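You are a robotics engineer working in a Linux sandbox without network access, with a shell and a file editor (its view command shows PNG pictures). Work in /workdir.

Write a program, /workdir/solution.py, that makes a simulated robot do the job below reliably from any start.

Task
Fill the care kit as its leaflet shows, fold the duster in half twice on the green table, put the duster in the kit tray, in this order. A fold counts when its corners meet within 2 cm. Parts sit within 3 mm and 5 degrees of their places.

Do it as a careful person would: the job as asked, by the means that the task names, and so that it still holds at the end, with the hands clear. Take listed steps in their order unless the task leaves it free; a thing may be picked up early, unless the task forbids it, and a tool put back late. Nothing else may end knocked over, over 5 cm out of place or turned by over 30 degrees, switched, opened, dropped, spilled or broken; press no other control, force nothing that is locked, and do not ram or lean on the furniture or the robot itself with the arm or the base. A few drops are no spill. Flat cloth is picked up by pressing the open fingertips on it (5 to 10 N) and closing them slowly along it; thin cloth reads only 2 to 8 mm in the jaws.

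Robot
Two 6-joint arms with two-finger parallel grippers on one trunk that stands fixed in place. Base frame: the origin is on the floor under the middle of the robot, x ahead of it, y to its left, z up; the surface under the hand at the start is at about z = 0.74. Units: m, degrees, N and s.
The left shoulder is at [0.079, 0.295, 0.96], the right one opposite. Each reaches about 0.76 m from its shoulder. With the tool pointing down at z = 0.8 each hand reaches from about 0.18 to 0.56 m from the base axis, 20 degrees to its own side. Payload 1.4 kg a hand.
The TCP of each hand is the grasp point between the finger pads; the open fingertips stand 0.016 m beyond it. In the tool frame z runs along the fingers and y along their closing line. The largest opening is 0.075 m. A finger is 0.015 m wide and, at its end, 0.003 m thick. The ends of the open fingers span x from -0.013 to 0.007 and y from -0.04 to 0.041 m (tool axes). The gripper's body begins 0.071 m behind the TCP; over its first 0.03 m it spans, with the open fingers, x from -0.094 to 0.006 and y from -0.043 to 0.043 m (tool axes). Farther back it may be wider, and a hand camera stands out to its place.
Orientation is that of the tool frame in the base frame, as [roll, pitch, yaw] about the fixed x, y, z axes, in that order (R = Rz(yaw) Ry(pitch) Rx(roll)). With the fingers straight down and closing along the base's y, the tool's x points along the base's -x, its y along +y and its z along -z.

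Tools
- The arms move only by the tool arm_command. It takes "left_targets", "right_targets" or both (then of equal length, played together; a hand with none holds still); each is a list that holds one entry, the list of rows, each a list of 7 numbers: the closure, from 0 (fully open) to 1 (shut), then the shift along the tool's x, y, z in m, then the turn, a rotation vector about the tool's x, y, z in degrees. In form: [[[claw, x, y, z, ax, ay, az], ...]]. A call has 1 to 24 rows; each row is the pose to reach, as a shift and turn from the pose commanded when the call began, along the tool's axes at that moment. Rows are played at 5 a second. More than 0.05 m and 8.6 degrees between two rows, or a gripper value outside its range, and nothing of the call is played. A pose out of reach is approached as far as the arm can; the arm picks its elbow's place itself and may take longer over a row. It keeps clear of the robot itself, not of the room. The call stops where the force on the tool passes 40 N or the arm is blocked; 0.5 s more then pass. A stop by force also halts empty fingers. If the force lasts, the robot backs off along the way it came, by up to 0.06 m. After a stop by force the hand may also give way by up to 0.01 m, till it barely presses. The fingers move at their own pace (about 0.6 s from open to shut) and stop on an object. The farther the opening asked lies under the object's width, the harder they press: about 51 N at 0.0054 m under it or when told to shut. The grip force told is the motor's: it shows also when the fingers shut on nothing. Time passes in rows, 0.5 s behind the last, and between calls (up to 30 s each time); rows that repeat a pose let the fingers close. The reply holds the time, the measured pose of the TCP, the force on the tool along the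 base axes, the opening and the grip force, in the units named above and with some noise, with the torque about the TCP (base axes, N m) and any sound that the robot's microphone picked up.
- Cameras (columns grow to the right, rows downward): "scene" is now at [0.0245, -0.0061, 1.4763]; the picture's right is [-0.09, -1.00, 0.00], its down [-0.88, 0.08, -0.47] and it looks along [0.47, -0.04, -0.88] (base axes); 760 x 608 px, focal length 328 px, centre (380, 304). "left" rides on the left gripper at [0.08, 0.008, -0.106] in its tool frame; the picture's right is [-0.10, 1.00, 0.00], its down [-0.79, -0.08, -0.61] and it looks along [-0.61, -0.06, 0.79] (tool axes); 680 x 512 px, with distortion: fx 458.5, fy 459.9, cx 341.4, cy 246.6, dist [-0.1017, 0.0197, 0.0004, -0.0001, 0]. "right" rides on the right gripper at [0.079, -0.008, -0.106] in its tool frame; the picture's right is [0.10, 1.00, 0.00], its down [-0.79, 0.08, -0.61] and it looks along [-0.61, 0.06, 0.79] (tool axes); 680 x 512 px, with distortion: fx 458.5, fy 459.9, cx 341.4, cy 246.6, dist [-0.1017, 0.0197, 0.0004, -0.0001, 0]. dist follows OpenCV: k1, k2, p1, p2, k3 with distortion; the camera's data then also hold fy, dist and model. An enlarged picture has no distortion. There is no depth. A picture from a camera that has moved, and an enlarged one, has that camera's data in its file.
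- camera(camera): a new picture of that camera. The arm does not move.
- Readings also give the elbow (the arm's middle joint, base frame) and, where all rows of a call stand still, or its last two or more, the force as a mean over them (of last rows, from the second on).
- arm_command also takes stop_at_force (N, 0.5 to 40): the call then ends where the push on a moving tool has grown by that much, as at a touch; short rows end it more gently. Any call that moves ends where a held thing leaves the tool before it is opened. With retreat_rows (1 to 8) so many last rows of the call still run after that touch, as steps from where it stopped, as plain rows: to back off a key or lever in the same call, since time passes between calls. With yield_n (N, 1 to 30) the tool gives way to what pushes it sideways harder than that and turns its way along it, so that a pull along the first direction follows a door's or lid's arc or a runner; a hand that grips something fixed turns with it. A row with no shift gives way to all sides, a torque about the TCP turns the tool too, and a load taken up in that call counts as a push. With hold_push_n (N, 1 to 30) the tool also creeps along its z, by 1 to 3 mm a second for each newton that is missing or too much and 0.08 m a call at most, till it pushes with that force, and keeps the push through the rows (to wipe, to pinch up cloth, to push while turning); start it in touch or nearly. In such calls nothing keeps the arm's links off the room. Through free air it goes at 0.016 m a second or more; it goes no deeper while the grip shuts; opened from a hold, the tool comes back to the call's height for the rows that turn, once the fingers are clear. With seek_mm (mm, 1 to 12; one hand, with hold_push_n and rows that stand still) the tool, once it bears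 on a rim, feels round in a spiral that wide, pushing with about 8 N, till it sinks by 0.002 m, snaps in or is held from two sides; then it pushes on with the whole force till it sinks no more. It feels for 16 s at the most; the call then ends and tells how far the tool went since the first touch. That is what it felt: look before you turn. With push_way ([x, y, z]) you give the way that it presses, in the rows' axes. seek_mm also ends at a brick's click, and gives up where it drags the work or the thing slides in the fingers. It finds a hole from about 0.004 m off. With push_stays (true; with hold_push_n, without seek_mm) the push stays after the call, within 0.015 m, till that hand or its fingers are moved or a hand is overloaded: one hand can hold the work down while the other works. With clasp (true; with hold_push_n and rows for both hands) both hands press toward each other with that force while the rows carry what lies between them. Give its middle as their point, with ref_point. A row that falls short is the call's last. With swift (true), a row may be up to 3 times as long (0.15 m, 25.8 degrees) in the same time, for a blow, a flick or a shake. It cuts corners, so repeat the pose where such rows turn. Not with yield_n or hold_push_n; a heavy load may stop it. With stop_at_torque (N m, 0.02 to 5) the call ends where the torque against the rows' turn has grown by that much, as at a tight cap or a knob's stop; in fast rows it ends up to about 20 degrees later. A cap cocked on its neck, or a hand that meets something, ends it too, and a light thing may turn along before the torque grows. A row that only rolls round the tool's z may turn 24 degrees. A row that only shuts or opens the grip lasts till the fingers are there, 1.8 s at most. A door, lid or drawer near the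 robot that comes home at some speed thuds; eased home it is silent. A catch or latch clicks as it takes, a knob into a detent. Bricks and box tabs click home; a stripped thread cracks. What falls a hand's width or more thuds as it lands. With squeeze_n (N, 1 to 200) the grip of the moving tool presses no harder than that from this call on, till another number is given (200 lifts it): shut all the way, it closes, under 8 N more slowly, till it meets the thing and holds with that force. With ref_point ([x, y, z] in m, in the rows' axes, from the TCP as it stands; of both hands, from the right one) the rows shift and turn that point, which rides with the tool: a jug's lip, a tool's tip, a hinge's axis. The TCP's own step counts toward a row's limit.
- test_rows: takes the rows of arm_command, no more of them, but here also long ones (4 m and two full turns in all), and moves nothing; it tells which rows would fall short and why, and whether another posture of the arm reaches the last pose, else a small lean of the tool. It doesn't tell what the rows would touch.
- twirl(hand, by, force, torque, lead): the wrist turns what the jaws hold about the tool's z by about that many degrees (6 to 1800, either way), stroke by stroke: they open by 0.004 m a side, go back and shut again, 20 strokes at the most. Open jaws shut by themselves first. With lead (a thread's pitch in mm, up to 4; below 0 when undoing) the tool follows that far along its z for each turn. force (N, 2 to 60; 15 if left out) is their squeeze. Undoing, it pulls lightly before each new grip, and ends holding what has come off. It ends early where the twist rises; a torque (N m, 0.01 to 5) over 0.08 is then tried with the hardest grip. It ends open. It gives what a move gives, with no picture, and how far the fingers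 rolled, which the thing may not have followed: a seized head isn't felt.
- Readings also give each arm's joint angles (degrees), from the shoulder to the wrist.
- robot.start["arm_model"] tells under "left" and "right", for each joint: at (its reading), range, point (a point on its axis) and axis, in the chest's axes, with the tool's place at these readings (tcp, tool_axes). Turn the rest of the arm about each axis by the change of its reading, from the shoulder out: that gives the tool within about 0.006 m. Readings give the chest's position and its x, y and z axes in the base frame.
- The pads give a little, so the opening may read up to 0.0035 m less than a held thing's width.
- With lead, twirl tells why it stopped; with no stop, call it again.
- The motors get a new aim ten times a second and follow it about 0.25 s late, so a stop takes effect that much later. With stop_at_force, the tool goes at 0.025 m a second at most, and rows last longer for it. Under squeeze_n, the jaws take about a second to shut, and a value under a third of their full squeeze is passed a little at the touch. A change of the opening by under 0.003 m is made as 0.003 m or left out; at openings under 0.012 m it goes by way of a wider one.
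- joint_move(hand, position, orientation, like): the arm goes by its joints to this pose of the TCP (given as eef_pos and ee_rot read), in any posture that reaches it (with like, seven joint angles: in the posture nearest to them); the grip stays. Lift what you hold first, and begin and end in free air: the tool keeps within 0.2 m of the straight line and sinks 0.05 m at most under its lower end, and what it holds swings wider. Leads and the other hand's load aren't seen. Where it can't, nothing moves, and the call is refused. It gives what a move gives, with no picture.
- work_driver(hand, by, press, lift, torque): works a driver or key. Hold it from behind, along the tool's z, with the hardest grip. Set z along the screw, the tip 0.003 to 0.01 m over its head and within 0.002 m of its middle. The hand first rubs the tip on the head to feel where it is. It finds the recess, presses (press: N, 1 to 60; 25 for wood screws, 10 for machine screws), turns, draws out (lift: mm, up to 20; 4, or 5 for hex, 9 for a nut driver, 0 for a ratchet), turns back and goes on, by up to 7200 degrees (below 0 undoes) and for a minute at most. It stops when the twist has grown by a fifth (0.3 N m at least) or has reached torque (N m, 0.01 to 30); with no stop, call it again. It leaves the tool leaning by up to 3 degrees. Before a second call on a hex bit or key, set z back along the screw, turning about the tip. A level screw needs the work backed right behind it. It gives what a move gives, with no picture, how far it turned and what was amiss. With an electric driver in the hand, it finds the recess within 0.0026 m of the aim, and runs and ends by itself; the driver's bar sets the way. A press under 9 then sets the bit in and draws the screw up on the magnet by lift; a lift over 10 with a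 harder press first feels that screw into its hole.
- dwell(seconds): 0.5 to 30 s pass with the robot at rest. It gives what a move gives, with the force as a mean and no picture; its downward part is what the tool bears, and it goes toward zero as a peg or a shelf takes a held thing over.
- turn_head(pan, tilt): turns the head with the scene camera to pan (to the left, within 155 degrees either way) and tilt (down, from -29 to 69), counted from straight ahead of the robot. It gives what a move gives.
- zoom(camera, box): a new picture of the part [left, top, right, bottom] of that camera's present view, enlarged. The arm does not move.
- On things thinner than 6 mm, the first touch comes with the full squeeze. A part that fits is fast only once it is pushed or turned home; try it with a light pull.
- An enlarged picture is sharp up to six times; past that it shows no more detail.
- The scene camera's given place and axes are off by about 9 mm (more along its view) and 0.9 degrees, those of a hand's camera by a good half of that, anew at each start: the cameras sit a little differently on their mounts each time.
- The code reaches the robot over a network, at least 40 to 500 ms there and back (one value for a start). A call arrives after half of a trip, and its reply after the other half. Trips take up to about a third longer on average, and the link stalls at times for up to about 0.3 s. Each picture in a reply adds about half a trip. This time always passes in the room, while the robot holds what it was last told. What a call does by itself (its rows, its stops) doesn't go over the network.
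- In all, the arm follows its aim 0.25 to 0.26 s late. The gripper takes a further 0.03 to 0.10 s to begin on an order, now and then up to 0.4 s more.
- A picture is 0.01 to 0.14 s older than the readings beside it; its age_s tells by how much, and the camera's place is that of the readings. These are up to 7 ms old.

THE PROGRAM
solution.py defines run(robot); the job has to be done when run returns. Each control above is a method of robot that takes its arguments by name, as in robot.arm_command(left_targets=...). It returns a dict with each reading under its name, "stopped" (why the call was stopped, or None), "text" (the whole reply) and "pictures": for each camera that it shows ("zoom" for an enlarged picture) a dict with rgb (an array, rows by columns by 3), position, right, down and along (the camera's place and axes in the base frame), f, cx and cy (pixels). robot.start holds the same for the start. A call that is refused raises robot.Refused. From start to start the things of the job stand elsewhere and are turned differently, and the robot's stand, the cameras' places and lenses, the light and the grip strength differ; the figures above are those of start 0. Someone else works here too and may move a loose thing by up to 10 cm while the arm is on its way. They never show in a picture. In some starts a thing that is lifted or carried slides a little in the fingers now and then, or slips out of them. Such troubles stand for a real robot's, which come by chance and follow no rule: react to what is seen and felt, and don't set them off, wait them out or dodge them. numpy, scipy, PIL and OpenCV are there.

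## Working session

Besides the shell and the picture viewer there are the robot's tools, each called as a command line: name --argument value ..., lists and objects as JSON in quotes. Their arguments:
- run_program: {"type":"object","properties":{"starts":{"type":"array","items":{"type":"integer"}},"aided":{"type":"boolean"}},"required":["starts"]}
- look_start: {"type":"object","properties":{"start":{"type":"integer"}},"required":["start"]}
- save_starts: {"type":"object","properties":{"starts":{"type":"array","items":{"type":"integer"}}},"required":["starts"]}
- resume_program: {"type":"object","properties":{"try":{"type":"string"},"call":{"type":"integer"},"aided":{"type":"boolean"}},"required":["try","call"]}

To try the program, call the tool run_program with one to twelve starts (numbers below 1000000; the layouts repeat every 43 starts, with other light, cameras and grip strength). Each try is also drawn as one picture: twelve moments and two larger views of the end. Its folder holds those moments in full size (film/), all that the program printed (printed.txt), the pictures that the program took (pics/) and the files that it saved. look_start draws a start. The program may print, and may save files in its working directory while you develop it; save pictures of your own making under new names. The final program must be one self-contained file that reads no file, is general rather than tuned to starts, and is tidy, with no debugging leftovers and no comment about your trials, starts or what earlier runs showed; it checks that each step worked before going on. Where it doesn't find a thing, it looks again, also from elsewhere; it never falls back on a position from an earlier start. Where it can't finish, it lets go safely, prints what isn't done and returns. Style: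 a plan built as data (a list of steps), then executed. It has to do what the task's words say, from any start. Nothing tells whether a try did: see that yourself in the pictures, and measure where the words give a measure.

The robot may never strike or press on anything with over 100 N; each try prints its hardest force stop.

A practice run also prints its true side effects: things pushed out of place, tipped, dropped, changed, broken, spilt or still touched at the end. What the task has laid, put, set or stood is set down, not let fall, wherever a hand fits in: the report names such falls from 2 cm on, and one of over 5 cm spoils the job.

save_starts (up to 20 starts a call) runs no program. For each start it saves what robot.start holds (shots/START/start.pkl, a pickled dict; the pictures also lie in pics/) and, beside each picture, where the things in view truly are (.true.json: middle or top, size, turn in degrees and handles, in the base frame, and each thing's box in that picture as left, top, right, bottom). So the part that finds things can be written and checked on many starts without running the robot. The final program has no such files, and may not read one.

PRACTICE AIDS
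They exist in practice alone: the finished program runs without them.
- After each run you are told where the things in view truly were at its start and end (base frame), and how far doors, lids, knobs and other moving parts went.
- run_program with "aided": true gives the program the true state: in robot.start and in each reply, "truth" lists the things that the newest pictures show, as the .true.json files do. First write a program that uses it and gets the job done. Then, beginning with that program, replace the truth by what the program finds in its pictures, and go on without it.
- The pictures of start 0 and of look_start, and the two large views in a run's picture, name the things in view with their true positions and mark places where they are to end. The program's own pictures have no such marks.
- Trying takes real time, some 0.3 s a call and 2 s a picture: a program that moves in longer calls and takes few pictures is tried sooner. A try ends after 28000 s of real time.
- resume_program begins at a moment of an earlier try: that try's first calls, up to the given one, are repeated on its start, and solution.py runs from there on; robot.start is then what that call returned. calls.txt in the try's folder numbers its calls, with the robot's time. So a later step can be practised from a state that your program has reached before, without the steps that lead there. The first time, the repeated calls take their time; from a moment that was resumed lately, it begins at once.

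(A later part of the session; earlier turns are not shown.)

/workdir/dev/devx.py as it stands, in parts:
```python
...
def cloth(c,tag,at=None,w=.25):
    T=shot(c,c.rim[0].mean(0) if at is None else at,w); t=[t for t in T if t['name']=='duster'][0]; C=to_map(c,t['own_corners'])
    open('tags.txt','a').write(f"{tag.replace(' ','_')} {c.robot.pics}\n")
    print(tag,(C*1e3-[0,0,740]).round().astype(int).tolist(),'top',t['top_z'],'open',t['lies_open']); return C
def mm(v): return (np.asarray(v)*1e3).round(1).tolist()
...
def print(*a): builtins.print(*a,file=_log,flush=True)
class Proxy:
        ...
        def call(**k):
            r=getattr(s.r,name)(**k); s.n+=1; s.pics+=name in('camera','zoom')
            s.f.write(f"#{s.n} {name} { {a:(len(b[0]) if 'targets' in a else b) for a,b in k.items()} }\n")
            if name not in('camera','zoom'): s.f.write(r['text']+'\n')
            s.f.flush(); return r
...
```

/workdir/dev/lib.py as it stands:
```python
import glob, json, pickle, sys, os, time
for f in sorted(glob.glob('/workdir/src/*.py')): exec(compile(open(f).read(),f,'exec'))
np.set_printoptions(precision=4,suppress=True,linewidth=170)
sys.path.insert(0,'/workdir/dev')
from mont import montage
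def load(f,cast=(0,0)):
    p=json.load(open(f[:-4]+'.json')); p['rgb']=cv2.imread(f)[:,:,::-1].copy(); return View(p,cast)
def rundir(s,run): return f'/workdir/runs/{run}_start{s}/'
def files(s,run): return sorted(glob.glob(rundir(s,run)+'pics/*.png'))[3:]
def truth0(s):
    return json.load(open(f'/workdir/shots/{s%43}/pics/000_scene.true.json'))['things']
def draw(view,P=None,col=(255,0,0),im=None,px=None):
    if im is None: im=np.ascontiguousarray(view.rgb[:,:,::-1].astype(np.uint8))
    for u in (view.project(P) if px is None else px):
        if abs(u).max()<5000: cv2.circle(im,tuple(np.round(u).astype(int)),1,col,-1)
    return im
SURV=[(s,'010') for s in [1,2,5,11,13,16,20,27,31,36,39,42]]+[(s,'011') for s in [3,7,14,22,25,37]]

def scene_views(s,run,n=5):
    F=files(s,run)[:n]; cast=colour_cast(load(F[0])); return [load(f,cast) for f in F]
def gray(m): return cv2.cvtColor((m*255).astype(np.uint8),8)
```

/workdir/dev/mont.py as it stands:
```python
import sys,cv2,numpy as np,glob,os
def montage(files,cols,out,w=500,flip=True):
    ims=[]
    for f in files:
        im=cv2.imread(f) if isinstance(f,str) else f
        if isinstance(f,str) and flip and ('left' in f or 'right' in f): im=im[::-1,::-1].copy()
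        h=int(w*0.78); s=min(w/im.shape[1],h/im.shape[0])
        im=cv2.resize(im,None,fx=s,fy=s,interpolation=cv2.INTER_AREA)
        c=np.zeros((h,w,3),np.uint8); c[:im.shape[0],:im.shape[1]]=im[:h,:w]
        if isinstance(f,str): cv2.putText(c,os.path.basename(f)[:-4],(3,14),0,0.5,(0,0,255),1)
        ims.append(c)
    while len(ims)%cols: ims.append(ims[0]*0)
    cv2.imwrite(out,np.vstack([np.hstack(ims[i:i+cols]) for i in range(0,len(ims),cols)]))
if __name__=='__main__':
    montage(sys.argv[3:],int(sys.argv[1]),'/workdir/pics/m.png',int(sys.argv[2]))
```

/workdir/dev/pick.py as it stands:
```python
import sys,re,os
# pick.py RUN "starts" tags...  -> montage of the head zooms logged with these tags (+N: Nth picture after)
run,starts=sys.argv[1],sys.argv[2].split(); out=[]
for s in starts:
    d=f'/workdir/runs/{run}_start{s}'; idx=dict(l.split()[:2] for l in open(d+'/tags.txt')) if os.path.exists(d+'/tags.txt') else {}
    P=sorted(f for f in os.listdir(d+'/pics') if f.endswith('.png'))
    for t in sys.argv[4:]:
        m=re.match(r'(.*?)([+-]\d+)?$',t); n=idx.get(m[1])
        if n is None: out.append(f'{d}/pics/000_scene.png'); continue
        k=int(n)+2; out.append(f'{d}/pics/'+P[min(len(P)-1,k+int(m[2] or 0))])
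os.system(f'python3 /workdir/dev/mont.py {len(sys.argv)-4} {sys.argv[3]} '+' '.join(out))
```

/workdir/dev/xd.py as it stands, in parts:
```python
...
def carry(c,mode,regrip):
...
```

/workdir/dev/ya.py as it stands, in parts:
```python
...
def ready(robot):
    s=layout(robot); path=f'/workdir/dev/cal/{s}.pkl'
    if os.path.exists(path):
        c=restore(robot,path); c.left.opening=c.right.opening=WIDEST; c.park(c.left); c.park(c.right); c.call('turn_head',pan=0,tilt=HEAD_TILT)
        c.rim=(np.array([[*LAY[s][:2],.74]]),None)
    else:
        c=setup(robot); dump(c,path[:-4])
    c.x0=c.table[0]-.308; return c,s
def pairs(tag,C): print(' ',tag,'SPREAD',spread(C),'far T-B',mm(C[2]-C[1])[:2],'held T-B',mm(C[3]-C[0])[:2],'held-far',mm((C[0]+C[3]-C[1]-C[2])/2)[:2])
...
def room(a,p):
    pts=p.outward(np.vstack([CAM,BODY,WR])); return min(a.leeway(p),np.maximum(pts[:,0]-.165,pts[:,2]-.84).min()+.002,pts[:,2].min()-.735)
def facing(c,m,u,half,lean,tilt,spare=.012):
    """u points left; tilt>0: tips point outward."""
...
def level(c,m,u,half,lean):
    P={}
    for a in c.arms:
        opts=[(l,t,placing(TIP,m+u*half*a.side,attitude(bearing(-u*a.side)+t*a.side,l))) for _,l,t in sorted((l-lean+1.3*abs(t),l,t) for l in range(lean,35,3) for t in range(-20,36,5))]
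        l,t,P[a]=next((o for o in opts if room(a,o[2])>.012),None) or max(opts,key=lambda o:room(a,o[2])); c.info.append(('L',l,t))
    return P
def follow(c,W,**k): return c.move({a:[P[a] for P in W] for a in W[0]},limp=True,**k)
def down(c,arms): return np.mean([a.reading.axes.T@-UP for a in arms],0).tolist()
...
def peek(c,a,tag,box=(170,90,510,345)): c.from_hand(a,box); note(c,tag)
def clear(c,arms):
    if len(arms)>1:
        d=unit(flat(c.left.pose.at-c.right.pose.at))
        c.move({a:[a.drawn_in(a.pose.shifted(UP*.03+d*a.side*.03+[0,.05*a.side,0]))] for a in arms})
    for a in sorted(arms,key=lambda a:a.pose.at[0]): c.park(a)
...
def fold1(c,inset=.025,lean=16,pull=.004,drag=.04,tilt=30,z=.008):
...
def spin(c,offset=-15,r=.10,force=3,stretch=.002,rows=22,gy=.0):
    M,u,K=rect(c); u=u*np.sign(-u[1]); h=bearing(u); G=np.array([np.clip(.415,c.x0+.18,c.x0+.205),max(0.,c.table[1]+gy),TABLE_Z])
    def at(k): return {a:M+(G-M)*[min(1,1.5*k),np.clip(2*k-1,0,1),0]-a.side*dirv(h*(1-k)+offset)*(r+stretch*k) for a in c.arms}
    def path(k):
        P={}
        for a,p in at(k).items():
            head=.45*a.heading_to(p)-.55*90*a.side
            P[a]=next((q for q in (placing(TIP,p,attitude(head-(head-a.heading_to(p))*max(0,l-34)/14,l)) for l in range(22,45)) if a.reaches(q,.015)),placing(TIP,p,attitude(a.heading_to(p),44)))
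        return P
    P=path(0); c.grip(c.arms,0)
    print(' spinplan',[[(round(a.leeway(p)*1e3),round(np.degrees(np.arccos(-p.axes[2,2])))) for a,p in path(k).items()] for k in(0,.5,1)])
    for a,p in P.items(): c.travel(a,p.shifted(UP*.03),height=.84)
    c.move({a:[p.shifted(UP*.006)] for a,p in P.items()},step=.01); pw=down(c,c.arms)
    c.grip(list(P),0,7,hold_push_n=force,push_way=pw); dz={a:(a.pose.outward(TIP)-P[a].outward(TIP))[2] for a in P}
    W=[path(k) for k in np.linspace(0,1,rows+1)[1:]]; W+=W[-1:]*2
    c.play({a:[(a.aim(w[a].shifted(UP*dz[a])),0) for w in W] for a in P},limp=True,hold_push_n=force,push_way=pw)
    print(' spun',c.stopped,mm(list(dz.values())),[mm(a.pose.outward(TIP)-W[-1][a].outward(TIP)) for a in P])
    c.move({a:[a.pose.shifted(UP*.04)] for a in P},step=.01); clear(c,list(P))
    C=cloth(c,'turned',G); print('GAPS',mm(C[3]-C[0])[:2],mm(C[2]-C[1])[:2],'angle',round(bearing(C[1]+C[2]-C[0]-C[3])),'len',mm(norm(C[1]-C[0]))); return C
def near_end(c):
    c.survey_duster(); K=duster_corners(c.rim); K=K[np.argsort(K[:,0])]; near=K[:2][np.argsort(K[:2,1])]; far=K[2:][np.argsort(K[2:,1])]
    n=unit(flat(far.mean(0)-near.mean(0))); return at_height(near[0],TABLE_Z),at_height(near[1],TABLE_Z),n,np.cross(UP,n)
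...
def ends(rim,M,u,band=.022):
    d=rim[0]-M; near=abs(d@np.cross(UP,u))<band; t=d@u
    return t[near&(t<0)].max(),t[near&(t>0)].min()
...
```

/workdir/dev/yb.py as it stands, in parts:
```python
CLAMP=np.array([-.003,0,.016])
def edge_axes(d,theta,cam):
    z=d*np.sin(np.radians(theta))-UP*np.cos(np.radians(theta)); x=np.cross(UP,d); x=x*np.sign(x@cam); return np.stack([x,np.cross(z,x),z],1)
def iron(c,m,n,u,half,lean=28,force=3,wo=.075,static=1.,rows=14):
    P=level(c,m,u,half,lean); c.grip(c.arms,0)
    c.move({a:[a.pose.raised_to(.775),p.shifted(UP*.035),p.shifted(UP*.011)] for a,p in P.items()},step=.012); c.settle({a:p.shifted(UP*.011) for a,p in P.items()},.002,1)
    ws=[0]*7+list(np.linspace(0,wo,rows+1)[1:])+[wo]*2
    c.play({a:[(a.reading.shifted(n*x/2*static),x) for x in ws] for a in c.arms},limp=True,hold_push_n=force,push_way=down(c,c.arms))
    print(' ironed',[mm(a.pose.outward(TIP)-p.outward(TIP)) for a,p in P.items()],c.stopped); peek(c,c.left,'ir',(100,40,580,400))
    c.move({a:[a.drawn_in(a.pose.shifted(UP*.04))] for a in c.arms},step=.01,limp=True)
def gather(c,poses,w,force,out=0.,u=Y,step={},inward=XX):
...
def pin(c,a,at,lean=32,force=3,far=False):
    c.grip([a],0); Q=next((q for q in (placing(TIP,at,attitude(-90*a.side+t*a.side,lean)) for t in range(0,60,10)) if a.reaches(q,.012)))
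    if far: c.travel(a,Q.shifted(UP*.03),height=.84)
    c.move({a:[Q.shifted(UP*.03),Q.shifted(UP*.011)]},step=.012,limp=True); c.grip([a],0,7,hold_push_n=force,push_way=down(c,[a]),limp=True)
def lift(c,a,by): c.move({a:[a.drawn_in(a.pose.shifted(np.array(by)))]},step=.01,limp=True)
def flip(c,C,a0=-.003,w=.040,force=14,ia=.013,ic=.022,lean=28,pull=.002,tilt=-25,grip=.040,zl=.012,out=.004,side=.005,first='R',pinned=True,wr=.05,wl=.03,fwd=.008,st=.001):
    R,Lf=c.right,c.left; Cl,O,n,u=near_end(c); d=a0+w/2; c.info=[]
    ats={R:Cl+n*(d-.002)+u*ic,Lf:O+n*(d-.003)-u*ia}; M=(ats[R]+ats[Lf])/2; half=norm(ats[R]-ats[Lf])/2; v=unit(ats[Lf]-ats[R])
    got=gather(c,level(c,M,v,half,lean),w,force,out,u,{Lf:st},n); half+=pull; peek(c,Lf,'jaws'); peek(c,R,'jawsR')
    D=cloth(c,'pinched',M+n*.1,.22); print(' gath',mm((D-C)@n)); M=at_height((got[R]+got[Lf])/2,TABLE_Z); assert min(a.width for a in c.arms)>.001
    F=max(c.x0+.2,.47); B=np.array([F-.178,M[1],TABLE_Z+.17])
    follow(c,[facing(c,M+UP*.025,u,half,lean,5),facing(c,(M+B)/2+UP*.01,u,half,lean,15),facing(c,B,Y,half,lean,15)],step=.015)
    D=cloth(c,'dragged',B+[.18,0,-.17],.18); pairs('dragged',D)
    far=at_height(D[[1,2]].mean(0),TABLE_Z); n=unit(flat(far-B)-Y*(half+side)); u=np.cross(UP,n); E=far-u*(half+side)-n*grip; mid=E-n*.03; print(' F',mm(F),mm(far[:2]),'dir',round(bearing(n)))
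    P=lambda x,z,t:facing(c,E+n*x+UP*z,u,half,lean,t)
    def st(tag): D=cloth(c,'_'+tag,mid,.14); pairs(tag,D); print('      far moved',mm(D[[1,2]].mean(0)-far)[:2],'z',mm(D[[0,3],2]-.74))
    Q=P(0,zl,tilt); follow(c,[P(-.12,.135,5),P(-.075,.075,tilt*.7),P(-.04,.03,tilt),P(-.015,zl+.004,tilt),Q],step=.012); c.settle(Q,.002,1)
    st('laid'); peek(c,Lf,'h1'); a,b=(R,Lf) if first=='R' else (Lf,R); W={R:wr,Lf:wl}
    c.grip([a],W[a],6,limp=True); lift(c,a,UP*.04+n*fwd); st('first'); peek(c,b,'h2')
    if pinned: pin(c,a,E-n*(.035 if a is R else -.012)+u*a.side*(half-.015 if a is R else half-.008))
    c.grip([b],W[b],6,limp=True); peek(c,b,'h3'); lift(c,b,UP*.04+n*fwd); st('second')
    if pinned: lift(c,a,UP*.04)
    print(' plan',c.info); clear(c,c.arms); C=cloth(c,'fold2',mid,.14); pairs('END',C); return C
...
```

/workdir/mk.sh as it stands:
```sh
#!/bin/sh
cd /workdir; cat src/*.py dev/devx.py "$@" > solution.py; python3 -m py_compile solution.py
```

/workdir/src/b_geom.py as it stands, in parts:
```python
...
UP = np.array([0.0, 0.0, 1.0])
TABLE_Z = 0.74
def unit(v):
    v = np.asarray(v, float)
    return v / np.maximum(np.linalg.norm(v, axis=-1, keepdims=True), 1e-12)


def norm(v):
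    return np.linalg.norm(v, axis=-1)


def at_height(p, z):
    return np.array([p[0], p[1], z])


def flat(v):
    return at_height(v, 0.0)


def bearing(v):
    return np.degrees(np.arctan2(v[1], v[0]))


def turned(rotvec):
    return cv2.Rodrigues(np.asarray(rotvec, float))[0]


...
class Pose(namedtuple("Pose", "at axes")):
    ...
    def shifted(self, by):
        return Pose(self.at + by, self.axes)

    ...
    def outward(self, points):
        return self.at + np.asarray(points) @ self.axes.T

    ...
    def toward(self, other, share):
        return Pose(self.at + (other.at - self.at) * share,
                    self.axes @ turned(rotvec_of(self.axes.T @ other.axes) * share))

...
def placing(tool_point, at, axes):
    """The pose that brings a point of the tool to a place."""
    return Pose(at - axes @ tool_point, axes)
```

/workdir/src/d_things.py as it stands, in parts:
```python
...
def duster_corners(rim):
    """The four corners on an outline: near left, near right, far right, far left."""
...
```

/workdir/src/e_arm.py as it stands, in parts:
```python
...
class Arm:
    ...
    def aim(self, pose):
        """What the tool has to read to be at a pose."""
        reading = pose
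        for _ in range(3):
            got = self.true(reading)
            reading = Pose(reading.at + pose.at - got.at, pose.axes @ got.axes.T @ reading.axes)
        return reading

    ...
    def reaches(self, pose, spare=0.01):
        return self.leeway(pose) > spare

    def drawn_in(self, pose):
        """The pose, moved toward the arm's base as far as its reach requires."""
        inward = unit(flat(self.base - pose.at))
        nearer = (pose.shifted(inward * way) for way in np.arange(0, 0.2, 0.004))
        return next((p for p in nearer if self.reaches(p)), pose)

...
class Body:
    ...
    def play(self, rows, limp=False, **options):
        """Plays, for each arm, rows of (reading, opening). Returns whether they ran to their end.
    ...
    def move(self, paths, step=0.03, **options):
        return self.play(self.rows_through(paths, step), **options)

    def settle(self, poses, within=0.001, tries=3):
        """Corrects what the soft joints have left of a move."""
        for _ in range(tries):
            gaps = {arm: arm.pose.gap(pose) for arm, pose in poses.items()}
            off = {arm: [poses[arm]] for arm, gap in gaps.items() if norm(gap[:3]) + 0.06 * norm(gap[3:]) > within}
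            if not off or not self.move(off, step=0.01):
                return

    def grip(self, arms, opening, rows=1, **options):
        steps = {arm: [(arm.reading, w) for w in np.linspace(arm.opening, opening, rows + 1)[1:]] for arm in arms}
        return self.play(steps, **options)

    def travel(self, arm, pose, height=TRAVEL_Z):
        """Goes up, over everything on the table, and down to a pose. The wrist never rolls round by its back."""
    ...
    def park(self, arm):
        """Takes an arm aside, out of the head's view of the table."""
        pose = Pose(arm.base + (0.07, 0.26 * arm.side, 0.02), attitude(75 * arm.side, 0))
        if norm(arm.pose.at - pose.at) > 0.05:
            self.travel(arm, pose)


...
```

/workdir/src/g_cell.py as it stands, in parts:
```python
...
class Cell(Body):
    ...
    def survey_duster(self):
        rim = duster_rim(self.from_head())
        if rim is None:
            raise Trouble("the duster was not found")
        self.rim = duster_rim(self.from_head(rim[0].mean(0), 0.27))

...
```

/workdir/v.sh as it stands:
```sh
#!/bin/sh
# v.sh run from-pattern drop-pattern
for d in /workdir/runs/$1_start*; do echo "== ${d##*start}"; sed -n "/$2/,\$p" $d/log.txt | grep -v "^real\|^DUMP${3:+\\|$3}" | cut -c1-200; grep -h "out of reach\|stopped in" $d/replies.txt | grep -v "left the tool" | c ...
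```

```bash
cd /workdir && python3 - <<'E'
s=open('/workdir/dev/yb.py').read()
i=s.index('def flip'); head=s[:i]
body='''def flip(c,C,a0=-.004,w=.041,force=12,ia=.013,ic=.022,lean=28,pull=0,tilt=-25,grip=.036,zl=.012,out=.008,side=.016,wo=.03,fwd=.008,st=.0005,back=.025,wide=.004,**I):
    R,Lf=c.right,c.left; Cl,O,n,u=near_end(c); d=a0+w/2; c.info=[]
    ats={R:Cl+n*(d-.002)+u*ic,Lf:O+n*(d-.003)-u*ia}; M=(ats[R]+ats[Lf])/2; half=norm(ats[R]-ats[Lf])/2; v=unit(ats[Lf]-ats[R])
    got=gather(c,level(c,M,v,half,lean),w,force,out,u,{Lf:st},n); half=norm(got[R]-got[Lf])/2+pull; peek(c,Lf,'jaws')
    D=cloth(c,'pinched',M+n*.1,.22); print(' gath',mm((D-C)@n),'half',mm(half),'corner-tip',mm((D[[0,3]]-got[Lf])@u)); M=at_height((got[R]+got[Lf])/2,TABLE_Z); assert .001<min(a.width for a in c.arms)<.01
    F=max(c.x0+.2,.46); B=np.array([F-.178,M[1],TABLE_Z+.17])
    follow(c,[facing(c,M+UP*.025,u,half,lean,5),facing(c,(M+B)/2+UP*.01,u,half,lean,15),facing(c,B,Y,half,lean,15)],step=.015)
    D=cloth(c,'dragged',B+[.18,0,-.17],.18); pairs('dragged',D)
    far=at_height(D[[1,2]].mean(0),TABLE_Z); n=unit(flat(far-B)-Y*(half+side)); u=np.cross(UP,n); E=far-u*(half+side)-n*grip; mid=E-n*.03; print(' F',mm(F),mm(far[:2]),'dir',round(bearing(n)))
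    P=lambda x,z,t:facing(c,E+n*x+UP*z,u,half,lean,t)
    def st(tag): D=cloth(c,'_'+tag,mid,.14); pairs(tag,D); print('      far moved',mm(D[[1,2]].mean(0)-far)[:2],'z',mm(D[[0,3],2]-.74))
    Q=P(0,zl,tilt); follow(c,[P(-.12,.135,5),P(-.075,.075,tilt*.7),P(-.04,.03,tilt),P(-.015,zl+.004,tilt),Q],step=.012); c.settle(Q,.002,1)
    st('laid'); c.grip(c.arms,wo,6,limp=True); c.move({a:[a.drawn_in(a.pose.shifted(UP*.035+n*fwd))] for a in c.arms},step=.008,limp=True); st('open')
    iron(c,E-n*back,n,u,half+wide,**I); print(' plan',c.info); clear(c,c.arms); st('END'); return cloth(c,'fold2',mid,.14)
def stow(c,C,theta=45,w=.05,reach=.028,gap=0.,extra=.015,frac=.5,tl=40,need=.12):
    R,Lf=c.right,c.left
    def edge():
        c.survey_duster(); K=duster_corners(c.rim); mid=at_height(K.mean(0),TABLE_Z); e=unit(flat(K[2]+K[3]-K[1]-K[0])); u=np.cross(UP,e)
        E=mid+e*(frac-.5)*.16; t0,t1=ends(c.rim,E,u); return mid,e,u,E+u*t0
    mid,e,u,E=edge(); more=c.table[1]-.148+need-E[1]
    if more>.005:
        pin(c,Lf,E+u*.125,30,far=True); n=int(more/.005)+1
        c.play({Lf:[(Lf.reading.shifted(Y*(more+.004)*min(1,k/n)),0) for k in range(1,n+3)]},limp=True,hold_push_n=3,push_way=down(c,[Lf])); lift(c,Lf,UP*.04); c.park(Lf)
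        D=cloth(c,'slid',mid+Y*more,.14); pairs('slid',D); print('  by',mm(more),mm((D-C).mean(0))[:2]); C=D; mid,e,u,E=edge()
    pin(c,Lf,E+u*.115,35,far=True)
    c.grip([R],w); th=np.radians(theta); A=edge_axes(u,theta,-XX)
    P=placing(CLAMP,at_height(E+u*(reach+w/2*np.cos(th)),TABLE_Z+gap+(w/2+.0035)*np.sin(th)),A); out=P.shifted(-u*(reach+.012))
    c.travel(R,out.shifted(UP*.035),height=.84); c.move({R:[out.shifted(UP*.003)]},step=.02); c.settle({R:out},tries=2)
    c.move({R:[P,P]},step=.006); print(' in',mm(R.pose.at-P.at),c.stopped and c.stopped[:40],round(room(R,out)*1e3),'wall',mm(E[1]-c.table[1]+.148)); peek(c,R,'s1',(130,60,550,376))
    G=placing(CLAMP,at_height(E+u*(reach+.002),TABLE_Z+.006),A); c.play({R:[(R.aim(P.toward(G,k)),w*(1-k)) for k in np.linspace(0,1,9)[1:]]+[(R.aim(G),0)]*2},limp=True)
    lift(c,Lf,UP*.04+Y*.02); c.park(Lf)
    D=cloth(c,'scooped',mid,.14); print(' w',R.width,'moved',mm((D-C).mean(0))[:2]); pairs('scooped',D); peek(c,R,'s2',(130,60,550,376))
    tray=np.array([c.table[0]-.146,c.table[1]-.266,.745]); here=G.outward(CLAMP); L=.16-reach; end=tray+[(frac-.5)*.16,-.078+reach,.008]; H=.766+L+.025
    def pose(p,t):
        Q=[placing(CLAMP,p,turned(Y*np.radians(-l))@edge_axes(Y,k,-XX)) for _,k,l in sorted((k-t+2*l,k,l) for k in range(int(t),61,4) for l in range(0,31,5))]
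        return next((q for q in Q if R.reaches(q,.012)),Q[0])
    top=at_height(end+Y*(L+extra),H)
    W=[pose(at_height(here+Y*.012,.785),40),pose(at_height(here+Y*.035,.84),25),pose(at_height(here+Y*.04,H),10),pose(top,10)]
    V=[pose(at_height(top,.745+L+.004),10),pose(at_height(end+Y*(L*.5+.012),.745+L*.5),25),pose(end+Y*.015+UP*.006,tl-2),pose(end,tl)]
    print(' room',[(round(room(R,p)*1e3),round(np.degrees(np.arcsin(p.axes[1,2]))),round(np.degrees(np.arcsin(p.axes[0,2])))) for p in W+V]); c.move({R:W},step=.012,limp=True); c.call('dwell',seconds=.5); D=cloth(c,'hang',tray+Y*.08+UP*.1,.18); print('  air',mm(D-D.mean(0)))
    c.move({R:V},step=.008,limp=True); pairs('put',cloth(c,'put',tray,.16))
    cl=R.pose.axes[:,1]*np.sign(R.pose.axes[2,1]); P=R.pose.shifted(cl*.03*.35)
    c.play({R:[(R.aim(R.pose.toward(P,k)),.03*k) for k in(.33,.66,1,1)]},limp=True)
    c.move({R:[P.shifted(-Y*d+UP*e) for d,e in((.018,.003),(.036,.016),(.045,.05))]},step=.006,limp=True)
    c.park(R); C=cloth(c,'final',tray,.16); pairs('TRAY',C); print(' at',mm(C.mean(0)-tray))
'''
open('/workdir/dev/yb.py','w').write(head+body)
s=open('/workdir/dev/ya.py').read().replace("np.clip(.415,c.x0+.18,c.x0+.205)","np.clip(.43,c.x0+.18,c.x0+.225)"); open('/workdir/dev/ya.py','w').write(s)
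E
cat > dev/y1.py <<'E'
def experiment(robot):
    c,s=ready(robot); fold1(c); C=spin(c)
    J,K={0:(dict(),dict()),10:(dict(wo=.05),dict(theta=38,need=0)),14:(dict(back=.035),dict()),28:(dict(tilt=-10,fwd=.02),dict(extra=0)),29:(dict(pull=-.003),dict(frac=.6)),8:(dict(zl=.02),dict(theta=40,need=0,extra=.03))}[s]; print('VAR',J,K)
    C=flip(c,C,**J); stow(c,C,**K)
E
./mk.sh dev/ya.py dev/yb.py dev/y1.py
```

```text
(no output)
```

run_program --starts '[0,10,14,28,29,8]' --aided true

```text
start 0: the program ran to its end; ended at 210 s after 104 calls; force stops 0; side effects: none; picture: runs/042_start0/film.png
truly, at the start (base frame, m): polish tin middle [0.356, 0.335, 0.755], turned 120.0 degrees; oil bottle middle [0.445, 0.283, 0.779], turned 68.0 degrees; buffing brush middle [0.637, 0.288, 0.759], turned 42.0 degrees; filler stick middle [0.701, 0.227, 0.765], turned -64.0 degrees; filler stick middle [0.264, 0.264, 0.765], turned -78.0 degrees; duster middle [0.423, 0.032, 0.74], its own corners [[0.253, 0.196, 0.741], [0.262, -0.128, 0.741], [0.585, -0.125, 0.741], [0.576, 0.198, 0.741]], 100% lying open; green table top [0.535, -0.02, 0.74], turned -90.0 degrees; kit tray top [0.389, -0.286, 0.745], turned -90.0 degrees; kit tray middle [0.43, -0.286, 0.753], turned -90.0 degrees
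truly, at the end (base frame, m): polish tin middle [0.356, 0.335, 0.755], turned 120.0 degrees; oil bottle middle [0.445, 0.283, 0.779], turned 68.0 degrees; buffing brush middle [0.637, 0.288, 0.759], turned 42.0 degrees; filler stick middle [0.701, 0.227, 0.765], turned -64.0 degrees; filler stick middle [0.264, 0.264, 0.765], turned -78.0 degrees; duster middle [0.388, -0.231, 0.753], its own corners [[0.439, -0.191, 0.763], [0.389, -0.094, 0.741], [0.391, -0.096, 0.742], [0.445, -0.213, 0.758]], 33% lying open; green table top [0.535, -0.02, 0.74], turned -90.0 degrees; kit tray top [0.389, -0.286, 0.745], turned -90.0 degrees

start 10: the program ran to its end; ended at 101 s after 48 calls; force stops 0; side effects: duster is still touched; picture: runs/042_start10/film.png
truly, at the start (base frame, m): polish tin middle [0.428, 0.342, 0.755], turned -80.0 degrees; oil bottle middle [0.648, 0.422, 0.779], turned -50.0 degrees; buffing brush middle [0.514, 0.308, 0.759], turned -131.0 degrees; filler stick middle [0.561, 0.388, 0.765], turned 73.0 degrees; filler stick middle [0.338, 0.396, 0.765], turned 82.0 degrees; duster middle [0.489, 0.084, 0.74], its own corners [[0.312, 0.242, 0.741], [0.333, -0.081, 0.741], [0.655, -0.067, 0.741], [0.635, 0.256, 0.741]], 100% lying open; green table top [0.585, 0.03, 0.74], turned -90.0 degrees; kit tray top [0.439, -0.236, 0.745], turned -90.0 degrees; kit tray middle [0.48, -0.236, 0.753], turned -90.0 degrees
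truly, at the end (base frame, m): polish tin middle [0.428, 0.342, 0.755], turned -80.0 degrees; oil bottle middle [0.648, 0.422, 0.779], turned -50.0 degrees; buffing brush middle [0.514, 0.308, 0.759], turned -131.0 degrees; filler stick middle [0.561, 0.388, 0.765], turned 73.0 degrees; filler stick middle [0.338, 0.396, 0.765], turned 82.0 degrees; duster middle [0.451, 0.03, 0.743], its own corners [[0.323, 0.098, 0.746], [0.611, 0.097, 0.741], [0.611, 0.1, 0.742], [0.315, 0.103, 0.747]], 48% lying open; green table top [0.585, 0.03, 0.74], turned -90.0 degrees; kit tray middle [0.48, -0.236, 0.753], turned -90.0 degrees

start 14: the program ran to its end; ended at 217 s after 105 calls; force stops 0; side effects: none; picture: runs/042_start14/film.png
truly, at the start (base frame, m): polish tin middle [0.423, 0.418, 0.755], turned 28.0 degrees; oil bottle middle [0.679, 0.383, 0.779], turned -144.0 degrees; buffing brush middle [0.544, 0.39, 0.759], turned 39.0 degrees; filler stick middle [0.738, 0.304, 0.765], turned 170.0 degrees; filler stick middle [0.523, 0.318, 0.765], turned 159.0 degrees; duster middle [0.537, 0.109, 0.74], its own corners [[0.358, 0.264, 0.741], [0.383, -0.058, 0.741], [0.705, -0.04, 0.741], [0.68, 0.282, 0.741]], 100% lying open; green table top [0.635, 0.03, 0.74], turned -90.0 degrees; kit tray top [0.489, -0.236, 0.745], turned -90.0 degrees; kit tray middle [0.53, -0.236, 0.753], turned -90.0 degrees
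truly, at the end (base frame, m): polish tin middle [0.423, 0.418, 0.755], turned 28.0 degrees; oil bottle middle [0.679, 0.383, 0.779], turned -144.0 degrees; buffing brush middle [0.544, 0.39, 0.759], turned 39.0 degrees; filler stick middle [0.738, 0.304, 0.765], turned 170.0 degrees; filler stick middle [0.523, 0.318, 0.765], turned 159.0 degrees; duster middle [0.519, 0.07, 0.743], its own corners [[0.584, 0.144, 0.759], [0.6, 0.143, 0.741], [0.603, 0.144, 0.742], [0.592, 0.139, 0.757]], 27% lying open; green table top [0.635, 0.03, 0.74], turned -90.0 degrees; kit tray top [0.489, -0.236, 0.745], turned -90.0 degrees

start 28: the program ran to its end; ended at 225 s after 104 calls; force stops 0; side effects: none; picture: runs/042_start28/film.png
truly, at the start (base frame, m): polish tin middle [0.632, 0.287, 0.755], turned 166.0 degrees; oil bottle middle [0.336, 0.251, 0.779], turned -75.0 degrees; buffing brush middle [0.282, 0.401, 0.759], turned -177.0 degrees; filler stick middle [0.551, 0.331, 0.765], turned 133.0 degrees; filler stick middle [0.334, 0.373, 0.765], turned -18.0 degrees; duster middle [0.435, 0.049, 0.74], its own corners [[0.238, 0.181, 0.741], [0.303, -0.136, 0.741], [0.621, -0.077, 0.741], [0.556, 0.239, 0.741]], 100% lying open; green table top [0.535, -0.02, 0.74], turned -90.0 degrees; kit tray top [0.389, -0.286, 0.745], turned -90.0 degrees; kit tray middle [0.43, -0.286, 0.753], turned -90.0 degrees
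truly, at the end (base frame, m): polish tin middle [0.632, 0.287, 0.755], turned 166.0 degrees; oil bottle middle [0.336, 0.252, 0.779], turned -75.0 degrees; buffing brush middle [0.282, 0.401, 0.759], turned -177.0 degrees; filler stick middle [0.551, 0.331, 0.765], turned 133.0 degrees; filler stick middle [0.334, 0.373, 0.765], turned -18.0 degrees; duster middle [0.368, -0.279, 0.756], its own corners [[0.428, -0.193, 0.753], [0.418, -0.201, 0.746], [0.407, -0.187, 0.746], [0.431, -0.211, 0.754]], 24% lying open; green table top [0.535, -0.02, 0.74], turned -90.0 degrees; kit tray top [0.389, -0.286, 0.745], turned -90.0 degrees

start 29: the program ran to its end; ended at 225 s after 107 calls; force stops 0; side effects: none; picture: runs/042_start29/film.png
truly, at the start (base frame, m): polish tin middle [0.556, 0.252, 0.755], turned -106.0 degrees; oil bottle middle [0.402, 0.236, 0.779], turned -160.0 degrees; buffing brush middle [0.468, 0.302, 0.759], turned -52.0 degrees; filler stick middle [0.468, 0.389, 0.765], turned -61.0 degrees; filler stick middle [0.609, 0.331, 0.765], turned 7.0 degrees; duster middle [0.549, 0.019, 0.74], its own corners [[0.373, 0.178, 0.741], [0.391, -0.145, 0.741], [0.714, -0.133, 0.741], [0.696, 0.189, 0.741]], 100% lying open; green table top [0.635, -0.02, 0.74], turned -90.0 degrees; kit tray top [0.489, -0.286, 0.745], turned -90.0 degrees; kit tray middle [0.53, -0.286, 0.753], turned -90.0 degrees
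truly, at the end (base frame, m): polish tin middle [0.556, 0.252, 0.755], turned -106.0 degrees; oil bottle middle [0.402, 0.236, 0.779], turned -160.0 degrees; buffing brush middle [0.468, 0.302, 0.759], turned -52.0 degrees; filler stick middle [0.468, 0.389, 0.765], turned -61.0 degrees; filler stick middle [0.609, 0.331, 0.765], turned 7.0 degrees; duster middle [0.489, -0.217, 0.754], its own corners [[0.534, -0.19, 0.775], [0.474, -0.077, 0.741], [0.47, -0.077, 0.742], [0.541, -0.201, 0.76]], 33% lying open; green table top [0.635, -0.02, 0.74], turned -90.0 degrees; kit tray top [0.489, -0.286, 0.745], turned -90.0 degrees

start 8: the program ran to its end; ended at 207 s after 94 calls; force stops 0; side effects: none; picture: runs/042_start8/film.png
truly, at the start (base frame, m): polish tin middle [0.301, 0.248, 0.755], turned 179.0 degrees; oil bottle middle [0.621, 0.328, 0.779], turned 78.0 degrees; buffing brush middle [0.386, 0.275, 0.759], turned 40.0 degrees; filler stick middle [0.478, 0.333, 0.765], turned -32.0 degrees; filler stick middle [0.456, 0.285, 0.765], turned -167.0 degrees; duster middle [0.434, 0.024, 0.74], its own corners [[0.269, 0.193, 0.741], [0.268, -0.131, 0.741], [0.591, -0.137, 0.741], [0.592, 0.186, 0.741]], 100% lying open; green table top [0.535, -0.02, 0.74], turned -90.0 degrees; kit tray top [0.389, -0.286, 0.745], turned -90.0 degrees; kit tray middle [0.43, -0.286, 0.753], turned -90.0 degrees
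truly, at the end (base frame, m): polish tin middle [0.301, 0.248, 0.755], turned 179.0 degrees; oil bottle middle [0.621, 0.328, 0.779], turned 78.0 degrees; buffing brush middle [0.386, 0.275, 0.759], turned 40.0 degrees; filler stick middle [0.478, 0.333, 0.765], turned -32.0 degrees; filler stick middle [0.456, 0.285, 0.765], turned -167.0 degrees; duster middle [0.377, -0.24, 0.757], its own corners [[0.468, -0.2, 0.746], [0.332, -0.112, 0.741], [0.335, -0.111, 0.741], [0.439, -0.197, 0.752]], 29% lying open; green table top [0.535, -0.02, 0.74], turned -90.0 degrees; kit tray top [0.389, -0.286, 0.745], turned -90.0 degrees
```

```bash
cd /workdir && ./v.sh 042 VAR "^dragged\|^_\|^put\|^hang\|^scooped\|^pinched\|^near\|^open\|^final\| plan\|  dragged\|^fold2\|^slid\| room\|  air\|  put\| F "; python3 dev/pick.py 042 "0 10 14 28 29 8" 320 _laid _open ir fold2 s1 final
```

```text
== 0
VAR {} {}
 shut [[15.9, -6.4, -0.6], [11.8, 6.2, -2.5]] [0.0018, 0.003] None
 gath [32.6, -0.9, -0.9, 27.4] half 56.2 corner-tip [9.9, 7.9]
  laid SPREAD 35.4 far T-B [3.0, 1.1] held T-B [2.1, -3.0] held-far [-31.4, -4.5]
      far moved [0.5, 0.0] z [11.0, 16.0]
  open SPREAD 44.3 far T-B [3.0, 2.1] held T-B [27.1, -3.5] held-far [-25.0, -1.4]
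      far moved [0.5, -0.5] z [21.0, 12.0]
 ironed [[37.6, -2.6, 2.8], [36.0, 4.5, 0.7]] None
  END SPREAD 25.6 far T-B [3.0, 1.1] held T-B [11.2, -13.8] held-far [-15.1, 5.2]
      far moved [65.8, -16.9] z [7.0, 10.0]
  slid SPREAD 24.0 far T-B [3.0, 1.1] held T-B [10.2, -13.8] held-far [-14.6, 4.3]
  by 36.7 [-1.3, 32.5]
 in [-1.7, 0.2, 0.7] None 40 wall 110.1
 w 0.002 moved [0.3, -0.5]
  scooped SPREAD 25.4 far T-B [4.0, 1.1] held T-B [10.2, -13.8] held-far [-15.1, 5.2]
  TRAY SPREAD 132.6 far T-B [2.0, -2.0] held T-B [6.4, -21.9] held-far [53.8, -106.1]
 at [29.2, 135.5, 6.0]
== 10
VAR {'wo': 0.05} {'theta': 38, 'need': 0}
 shut [[-1.6, 8.0, -2.6], [2.8, -2.8, -0.9]] [0.0007, 0.0022] None
 gath [23.1, -10.0, -15.2, 9.7] half 67.5 corner-tip [-11.9, -7.4]
ment(Proxy(robot))
         ~~~~~~~~~~^^^^^^^^^^^^^^
  File "solution.py", line 1002, in experiment
    C=flip(c,C,**J); stow(c,C,**K)
  File "solution.py", line 958, in flip
    D=cloth(c,'pinched',M+n*.1,.22); print(' gath',mm((D-C)@n),'half',mm(half),'corner-tip',mm((D[[0,3]]-got[Lf])@u)); M=at_height((got[R]+got[Lf])/2,TABLE_Z); assert .001<min(a.width for a in c.arms)
                                                                                                                                                                       ^^^^^^^^^^^^^^^^^^^^^^^^^^^^^^^^^
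AssertionError

== 14
VAR {'back': 0.035} {}
 shut [[15.3, -1.9, -2.5], [6.3, 3.6, -2.1]] [0.0048, 0.0046] None
 gath [30.6, -3.7, -4.7, 29.1] half 59.8 corner-tip [9.4, 9.4]
  laid SPREAD 42.4 far T-B [2.0, 1.0] held T-B [2.0, 3.0] held-far [-39.0, -4.0]
      far moved [6.0, 1.0] z [11.0, 18.0]
  open SPREAD 29.4 far T-B [1.0, 1.0] held T-B [9.0, 6.0] held-far [-14.0, -8.5]
      far moved [5.5, 2.0] z [21.0, 17.0]
 ironed [[36.9, -3.7, 0.2], [36.8, 0.1, -0.7]] None
  END SPREAD 24.8 far T-B [3.0, 1.0] held T-B [7.0, -3.0] held-far [-12.0, -3.0]
      far moved [60.5, -13.0] z [20.0, 17.0]
  slid SPREAD 25.5 far T-B [3.0, 1.0] held T-B [8.0, -5.0] held-far [-13.5, -2.0]
  by 53.6 [0.3, 45.5]
 in [0.4, 1.1, 2.5] None 40 wall 108.9
 w 0.0 moved [0.0, 0.0]
  scooped SPREAD 25.5 far T-B [3.0, 1.0] held T-B [8.0, -5.0] held-far [-13.5, -2.0]
  TRAY SPREAD 25.5 far T-B [3.0, 1.0] held T-B [8.0, -5.0] held-far [-13.5, -2.0]
 at [105.8, 378.5, 4.8]
== 28
VAR {'tilt': -10, 'fwd': 0.02} {'extra': 0}
 shut [[14.9, -5.5, -1.2], [10.8, 5.9, -1.1]] [0.006, 0.0028] None
 gath [32.7, -4.9, -5.9, 22.5] half 57.1 corner-tip [6.3, 6.0]
  laid SPREAD 47.3 far T-B [4.0, 1.0] held T-B [1.0, 1.0] held-far [-42.5, 3.1]
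      far moved [9.0, -3.0] z [16.0, 19.0]
  open SPREAD 29.8 far T-B [4.0, 1.0] held T-B [12.0, -5.0] held-far [-19.0, 4.0]
      far moved [9.0, -3.0] z [13.0, 14.0]
 ironed [[33.7, -7.6, 1.9], [37.0, -1.5, 0.8]] None
  END SPREAD 24.6 far T-B [4.0, -0.0] held T-B [8.0, -14.0] held-far [-12.0, 9.0]
      far moved [69.0, -30.6] z [7.0, 14.0]
  slid SPREAD 25.5 far T-B [4.0, -0.0] held T-B [8.0, -15.0] held-far [-12.0, 9.5]
  by 46.3 [1.1, 40.2]
 in [-0.8, 0.7, 2.5] None 40 wall 109.2
 w 0.0022 moved [1.2, -0.0]
  scooped SPREAD 25.5 far T-B [4.0, -0.0] held T-B [9.0, -15.0] held-far [-11.5, 9.5]
  TRAY SPREAD 34.9 far T-B [-11.0, 14.0] held T-B [3.0, -18.0] held-far [17.0, -8.0]
 at [31.7, 88.2, 4.8]
== 29
VAR {'pull': -0.003} {'frac': 0.6}
 shut [[1.3, 5.9, -2.4], [1.8, -4.8, -1.4]] [0.0018, 0.0044] None
 gath [17.1, -14.1, -20.3, 13.8] half 64.8 corner-tip [5.0, -12.0]
  laid SPREAD 55.1 far T-B [-0.0, 3.0] held T-B [1.2, -19.0] held-far [-39.3, -15.5]
      far moved [3.0, -1.0] z [15.0, 31.0]
  open SPREAD 37.8 far T-B [-0.0, 3.0] held T-B [31.1, -11.6] held-far [-14.3, -14.7]
      far moved [3.0, -1.0] z [22.0, 4.0]
 ironed [[36.9, -4.5, -1.0], [37.7, -0.9, 0.1]] None
  END SPREAD 37.3 far T-B [2.0, 2.0] held T-B [15.1, -11.8] held-far [-25.5, -2.3]
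      far moved [61.2, -15.8] z [17.0, 5.0]
  slid SPREAD 29.9 far T-B [2.0, 3.0] held T-B [9.1, -5.9] held-far [-20.4, -8.7]
  by 42.5 [2.0, 40.3]
 in [-1.0, -0.6, 3.0] None 8 wall 110.9
 w 0.0018 moved [1.2, 1.5]
  scooped SPREAD 29.2 far T-B [2.0, 3.0] held T-B [10.1, -7.9] held-far [-19.9, -5.7]
  TRAY SPREAD 144.0 far T-B [-4.0, -0.0] held T-B [7.1, -10.9] held-far [66.9, -117.7]
 at [17.1, 148.2, 9.5]
== 8
VAR {'zl': 0.02} {'theta': 40, 'need': 0, 'extra': 0.03}
 shut [[15.8, -6.6, -0.2], [8.0, 3.7, -1.7]] [0.0015, 0.0045] None
 gath [32.5, -3.7, -5.7, 26.5] half 57.4 corner-tip [10.8, 6.8]
  laid SPREAD 43.5 far T-B [0.0, 6.0] held T-B [4.0, -4.0] held-far [-33.0, -6.8]
      far moved [3.0, -1.0] z [19.0, 29.0]
  open SPREAD 57.3 far T-B [0.0, 7.0] held T-B [57.0, -1.3] held-far [-18.5, -3.9]
      far moved [3.0, -0.5] z [16.0, 10.0]
 ironed [[38.5, -2.9, 2.4], [37.7, 2.3, 1.3]] None
  END SPREAD 26.2 far T-B [1.0, 6.0] held T-B [22.9, -12.1] held-far [-2.0, 0.0]
      far moved [57.4, -11.3] z [6.0, 10.0]
 in [-0.2, 0.6, 1.4] None 48 wall 109.3
 w 0.0021 moved [0.5, -0.5]
  scooped SPREAD 25.6 far T-B [2.0, 6.0] held T-B [21.9, -12.1] held-far [-2.0, -1.0]
  TRAY SPREAD 162.1 far T-B [3.0, 1.0] held T-B [-29.0, 3.2] held-far [119.5, -87.6]
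 at [3.8, 131.8, 0.0]
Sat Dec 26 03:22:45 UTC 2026
```

View /workdir/pics/m.png

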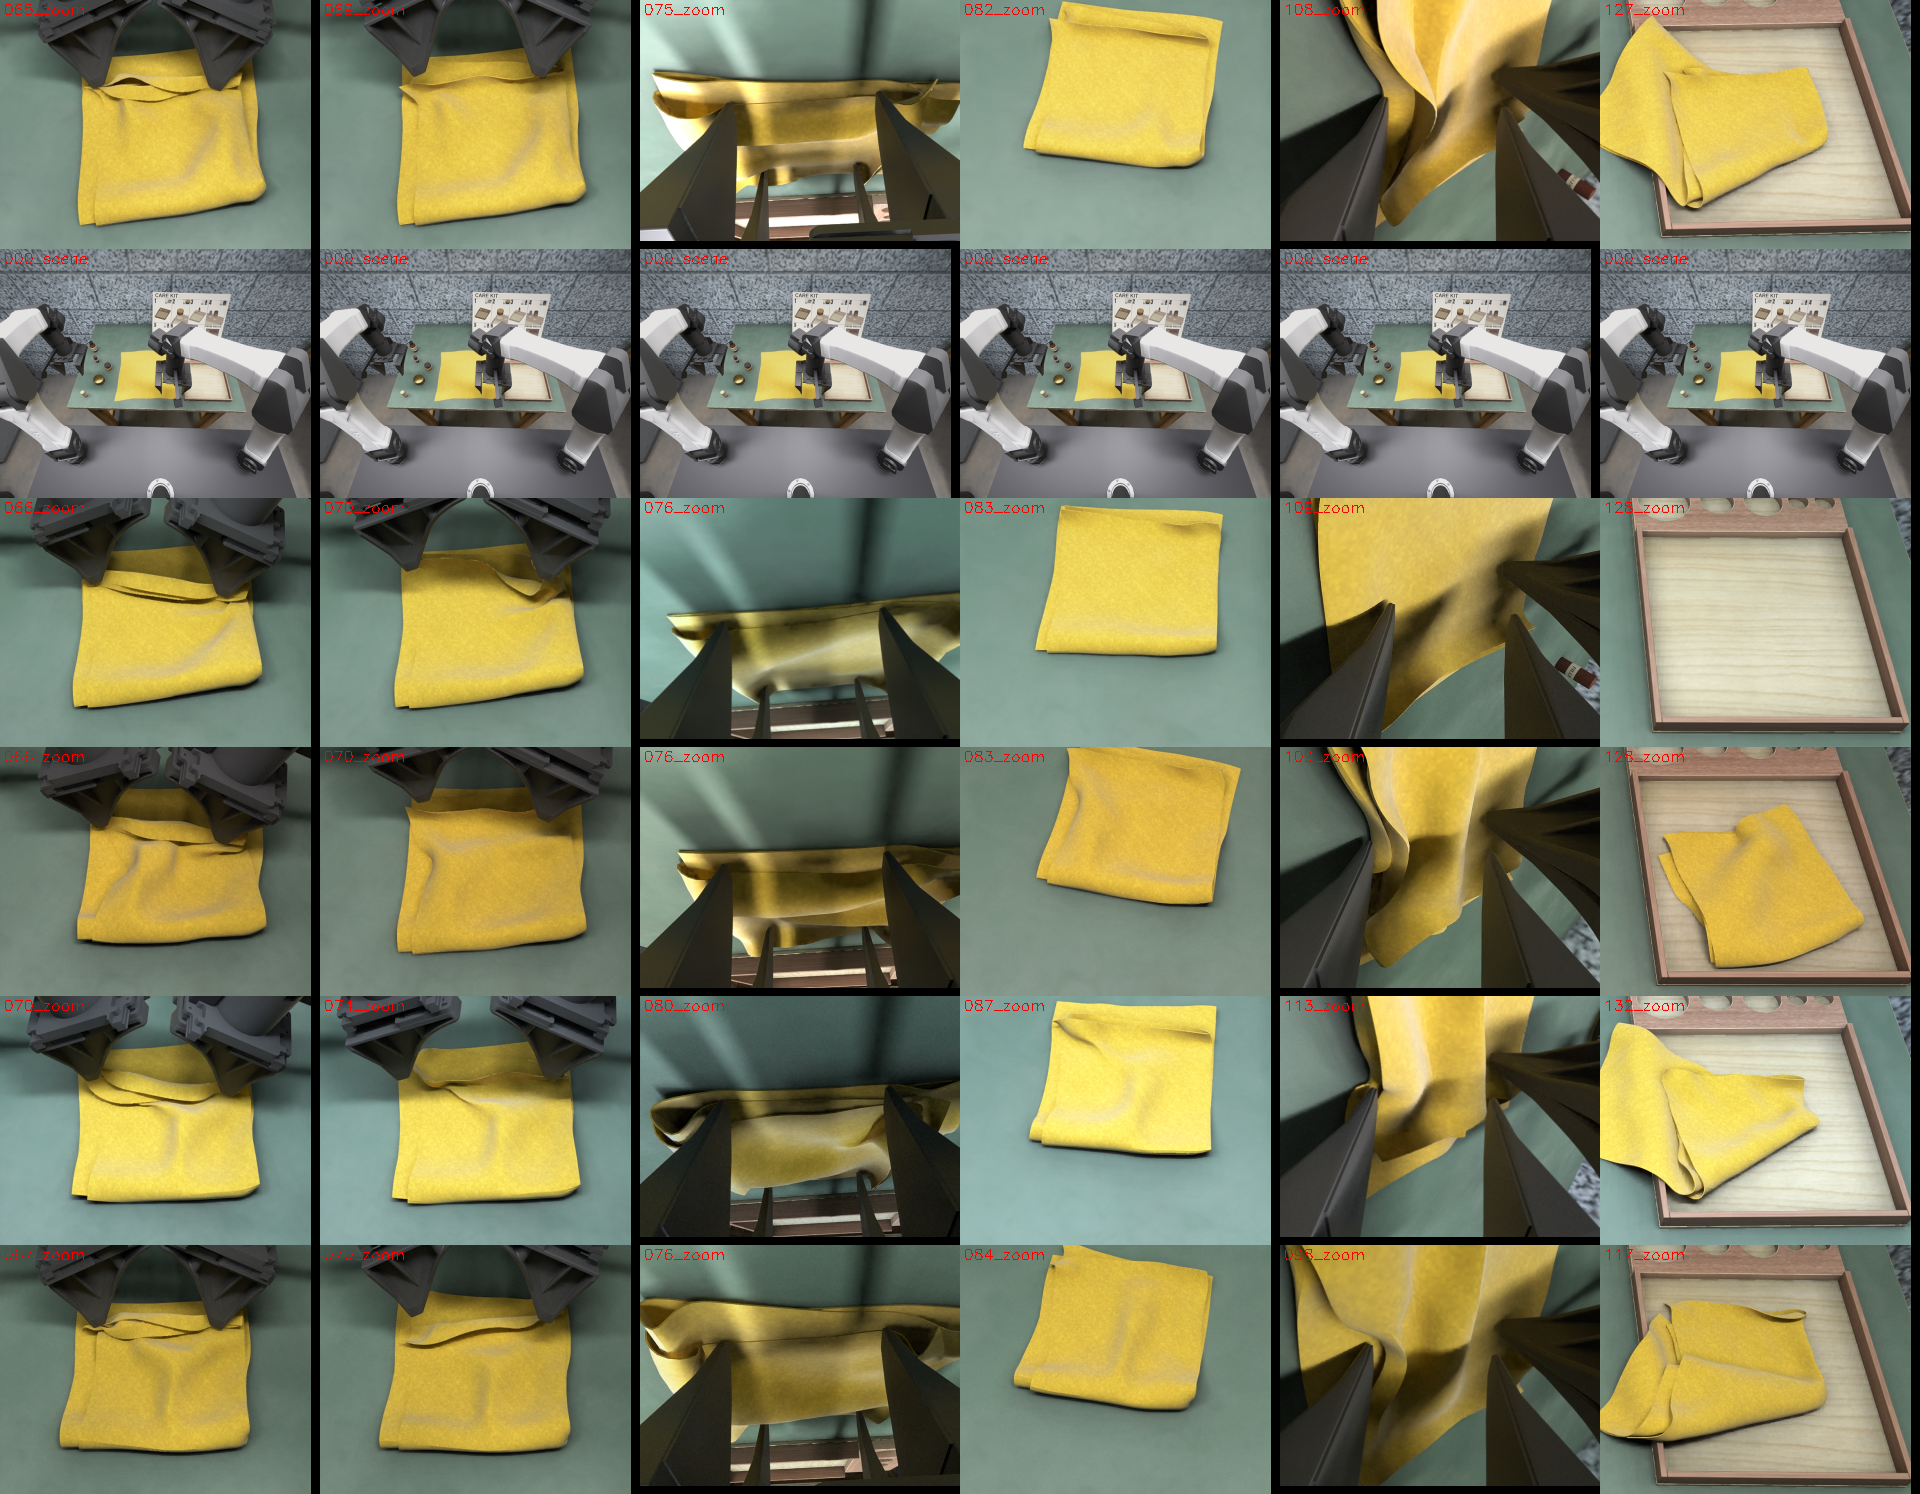

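```bash
cd /workdir
cat dev/t31.py | head -20
```

```text
exec(open('/workdir/dev/lib.py').read())
for f in 'defg': exec(open(f'/workdir/dev/x{f}.py').read())
class R: start=pickle.load(open('shots/0/start.pkl','rb'))
c=Cell(R)
for a in c.arms: a.aim=lambda p:p
for mode,tau in(('F',15),('N',0),('D',30),('D',40)):
  s=-1 if mode=='F' else 1
  for y in (0,.05,.1,.16):
    up,down=s_track(); out=[]; X=.52 if s<0 else .33
    for x,z,k in [(-.02,.015,0)]+up+down:
        P=s_poses(c,mode,tau,52,np.array([X+x*s,y,.74+z]),.06,k); e=[]
        for a,p in P.items():
            A=edge_axes(about_z(tau*a.side)@(-Y*a.side),52,XX if mode=='D' else -XX); e.append(round(np.degrees(np.arcsin(-(p.axes@A.T@XX*s)[2]))))
        out.append(f"{min(round(1e3*room(c,a,p)) for a,p in P.items())}:{e[0]}/{e[1]}")
    print(mode,tau,y,*out)
```

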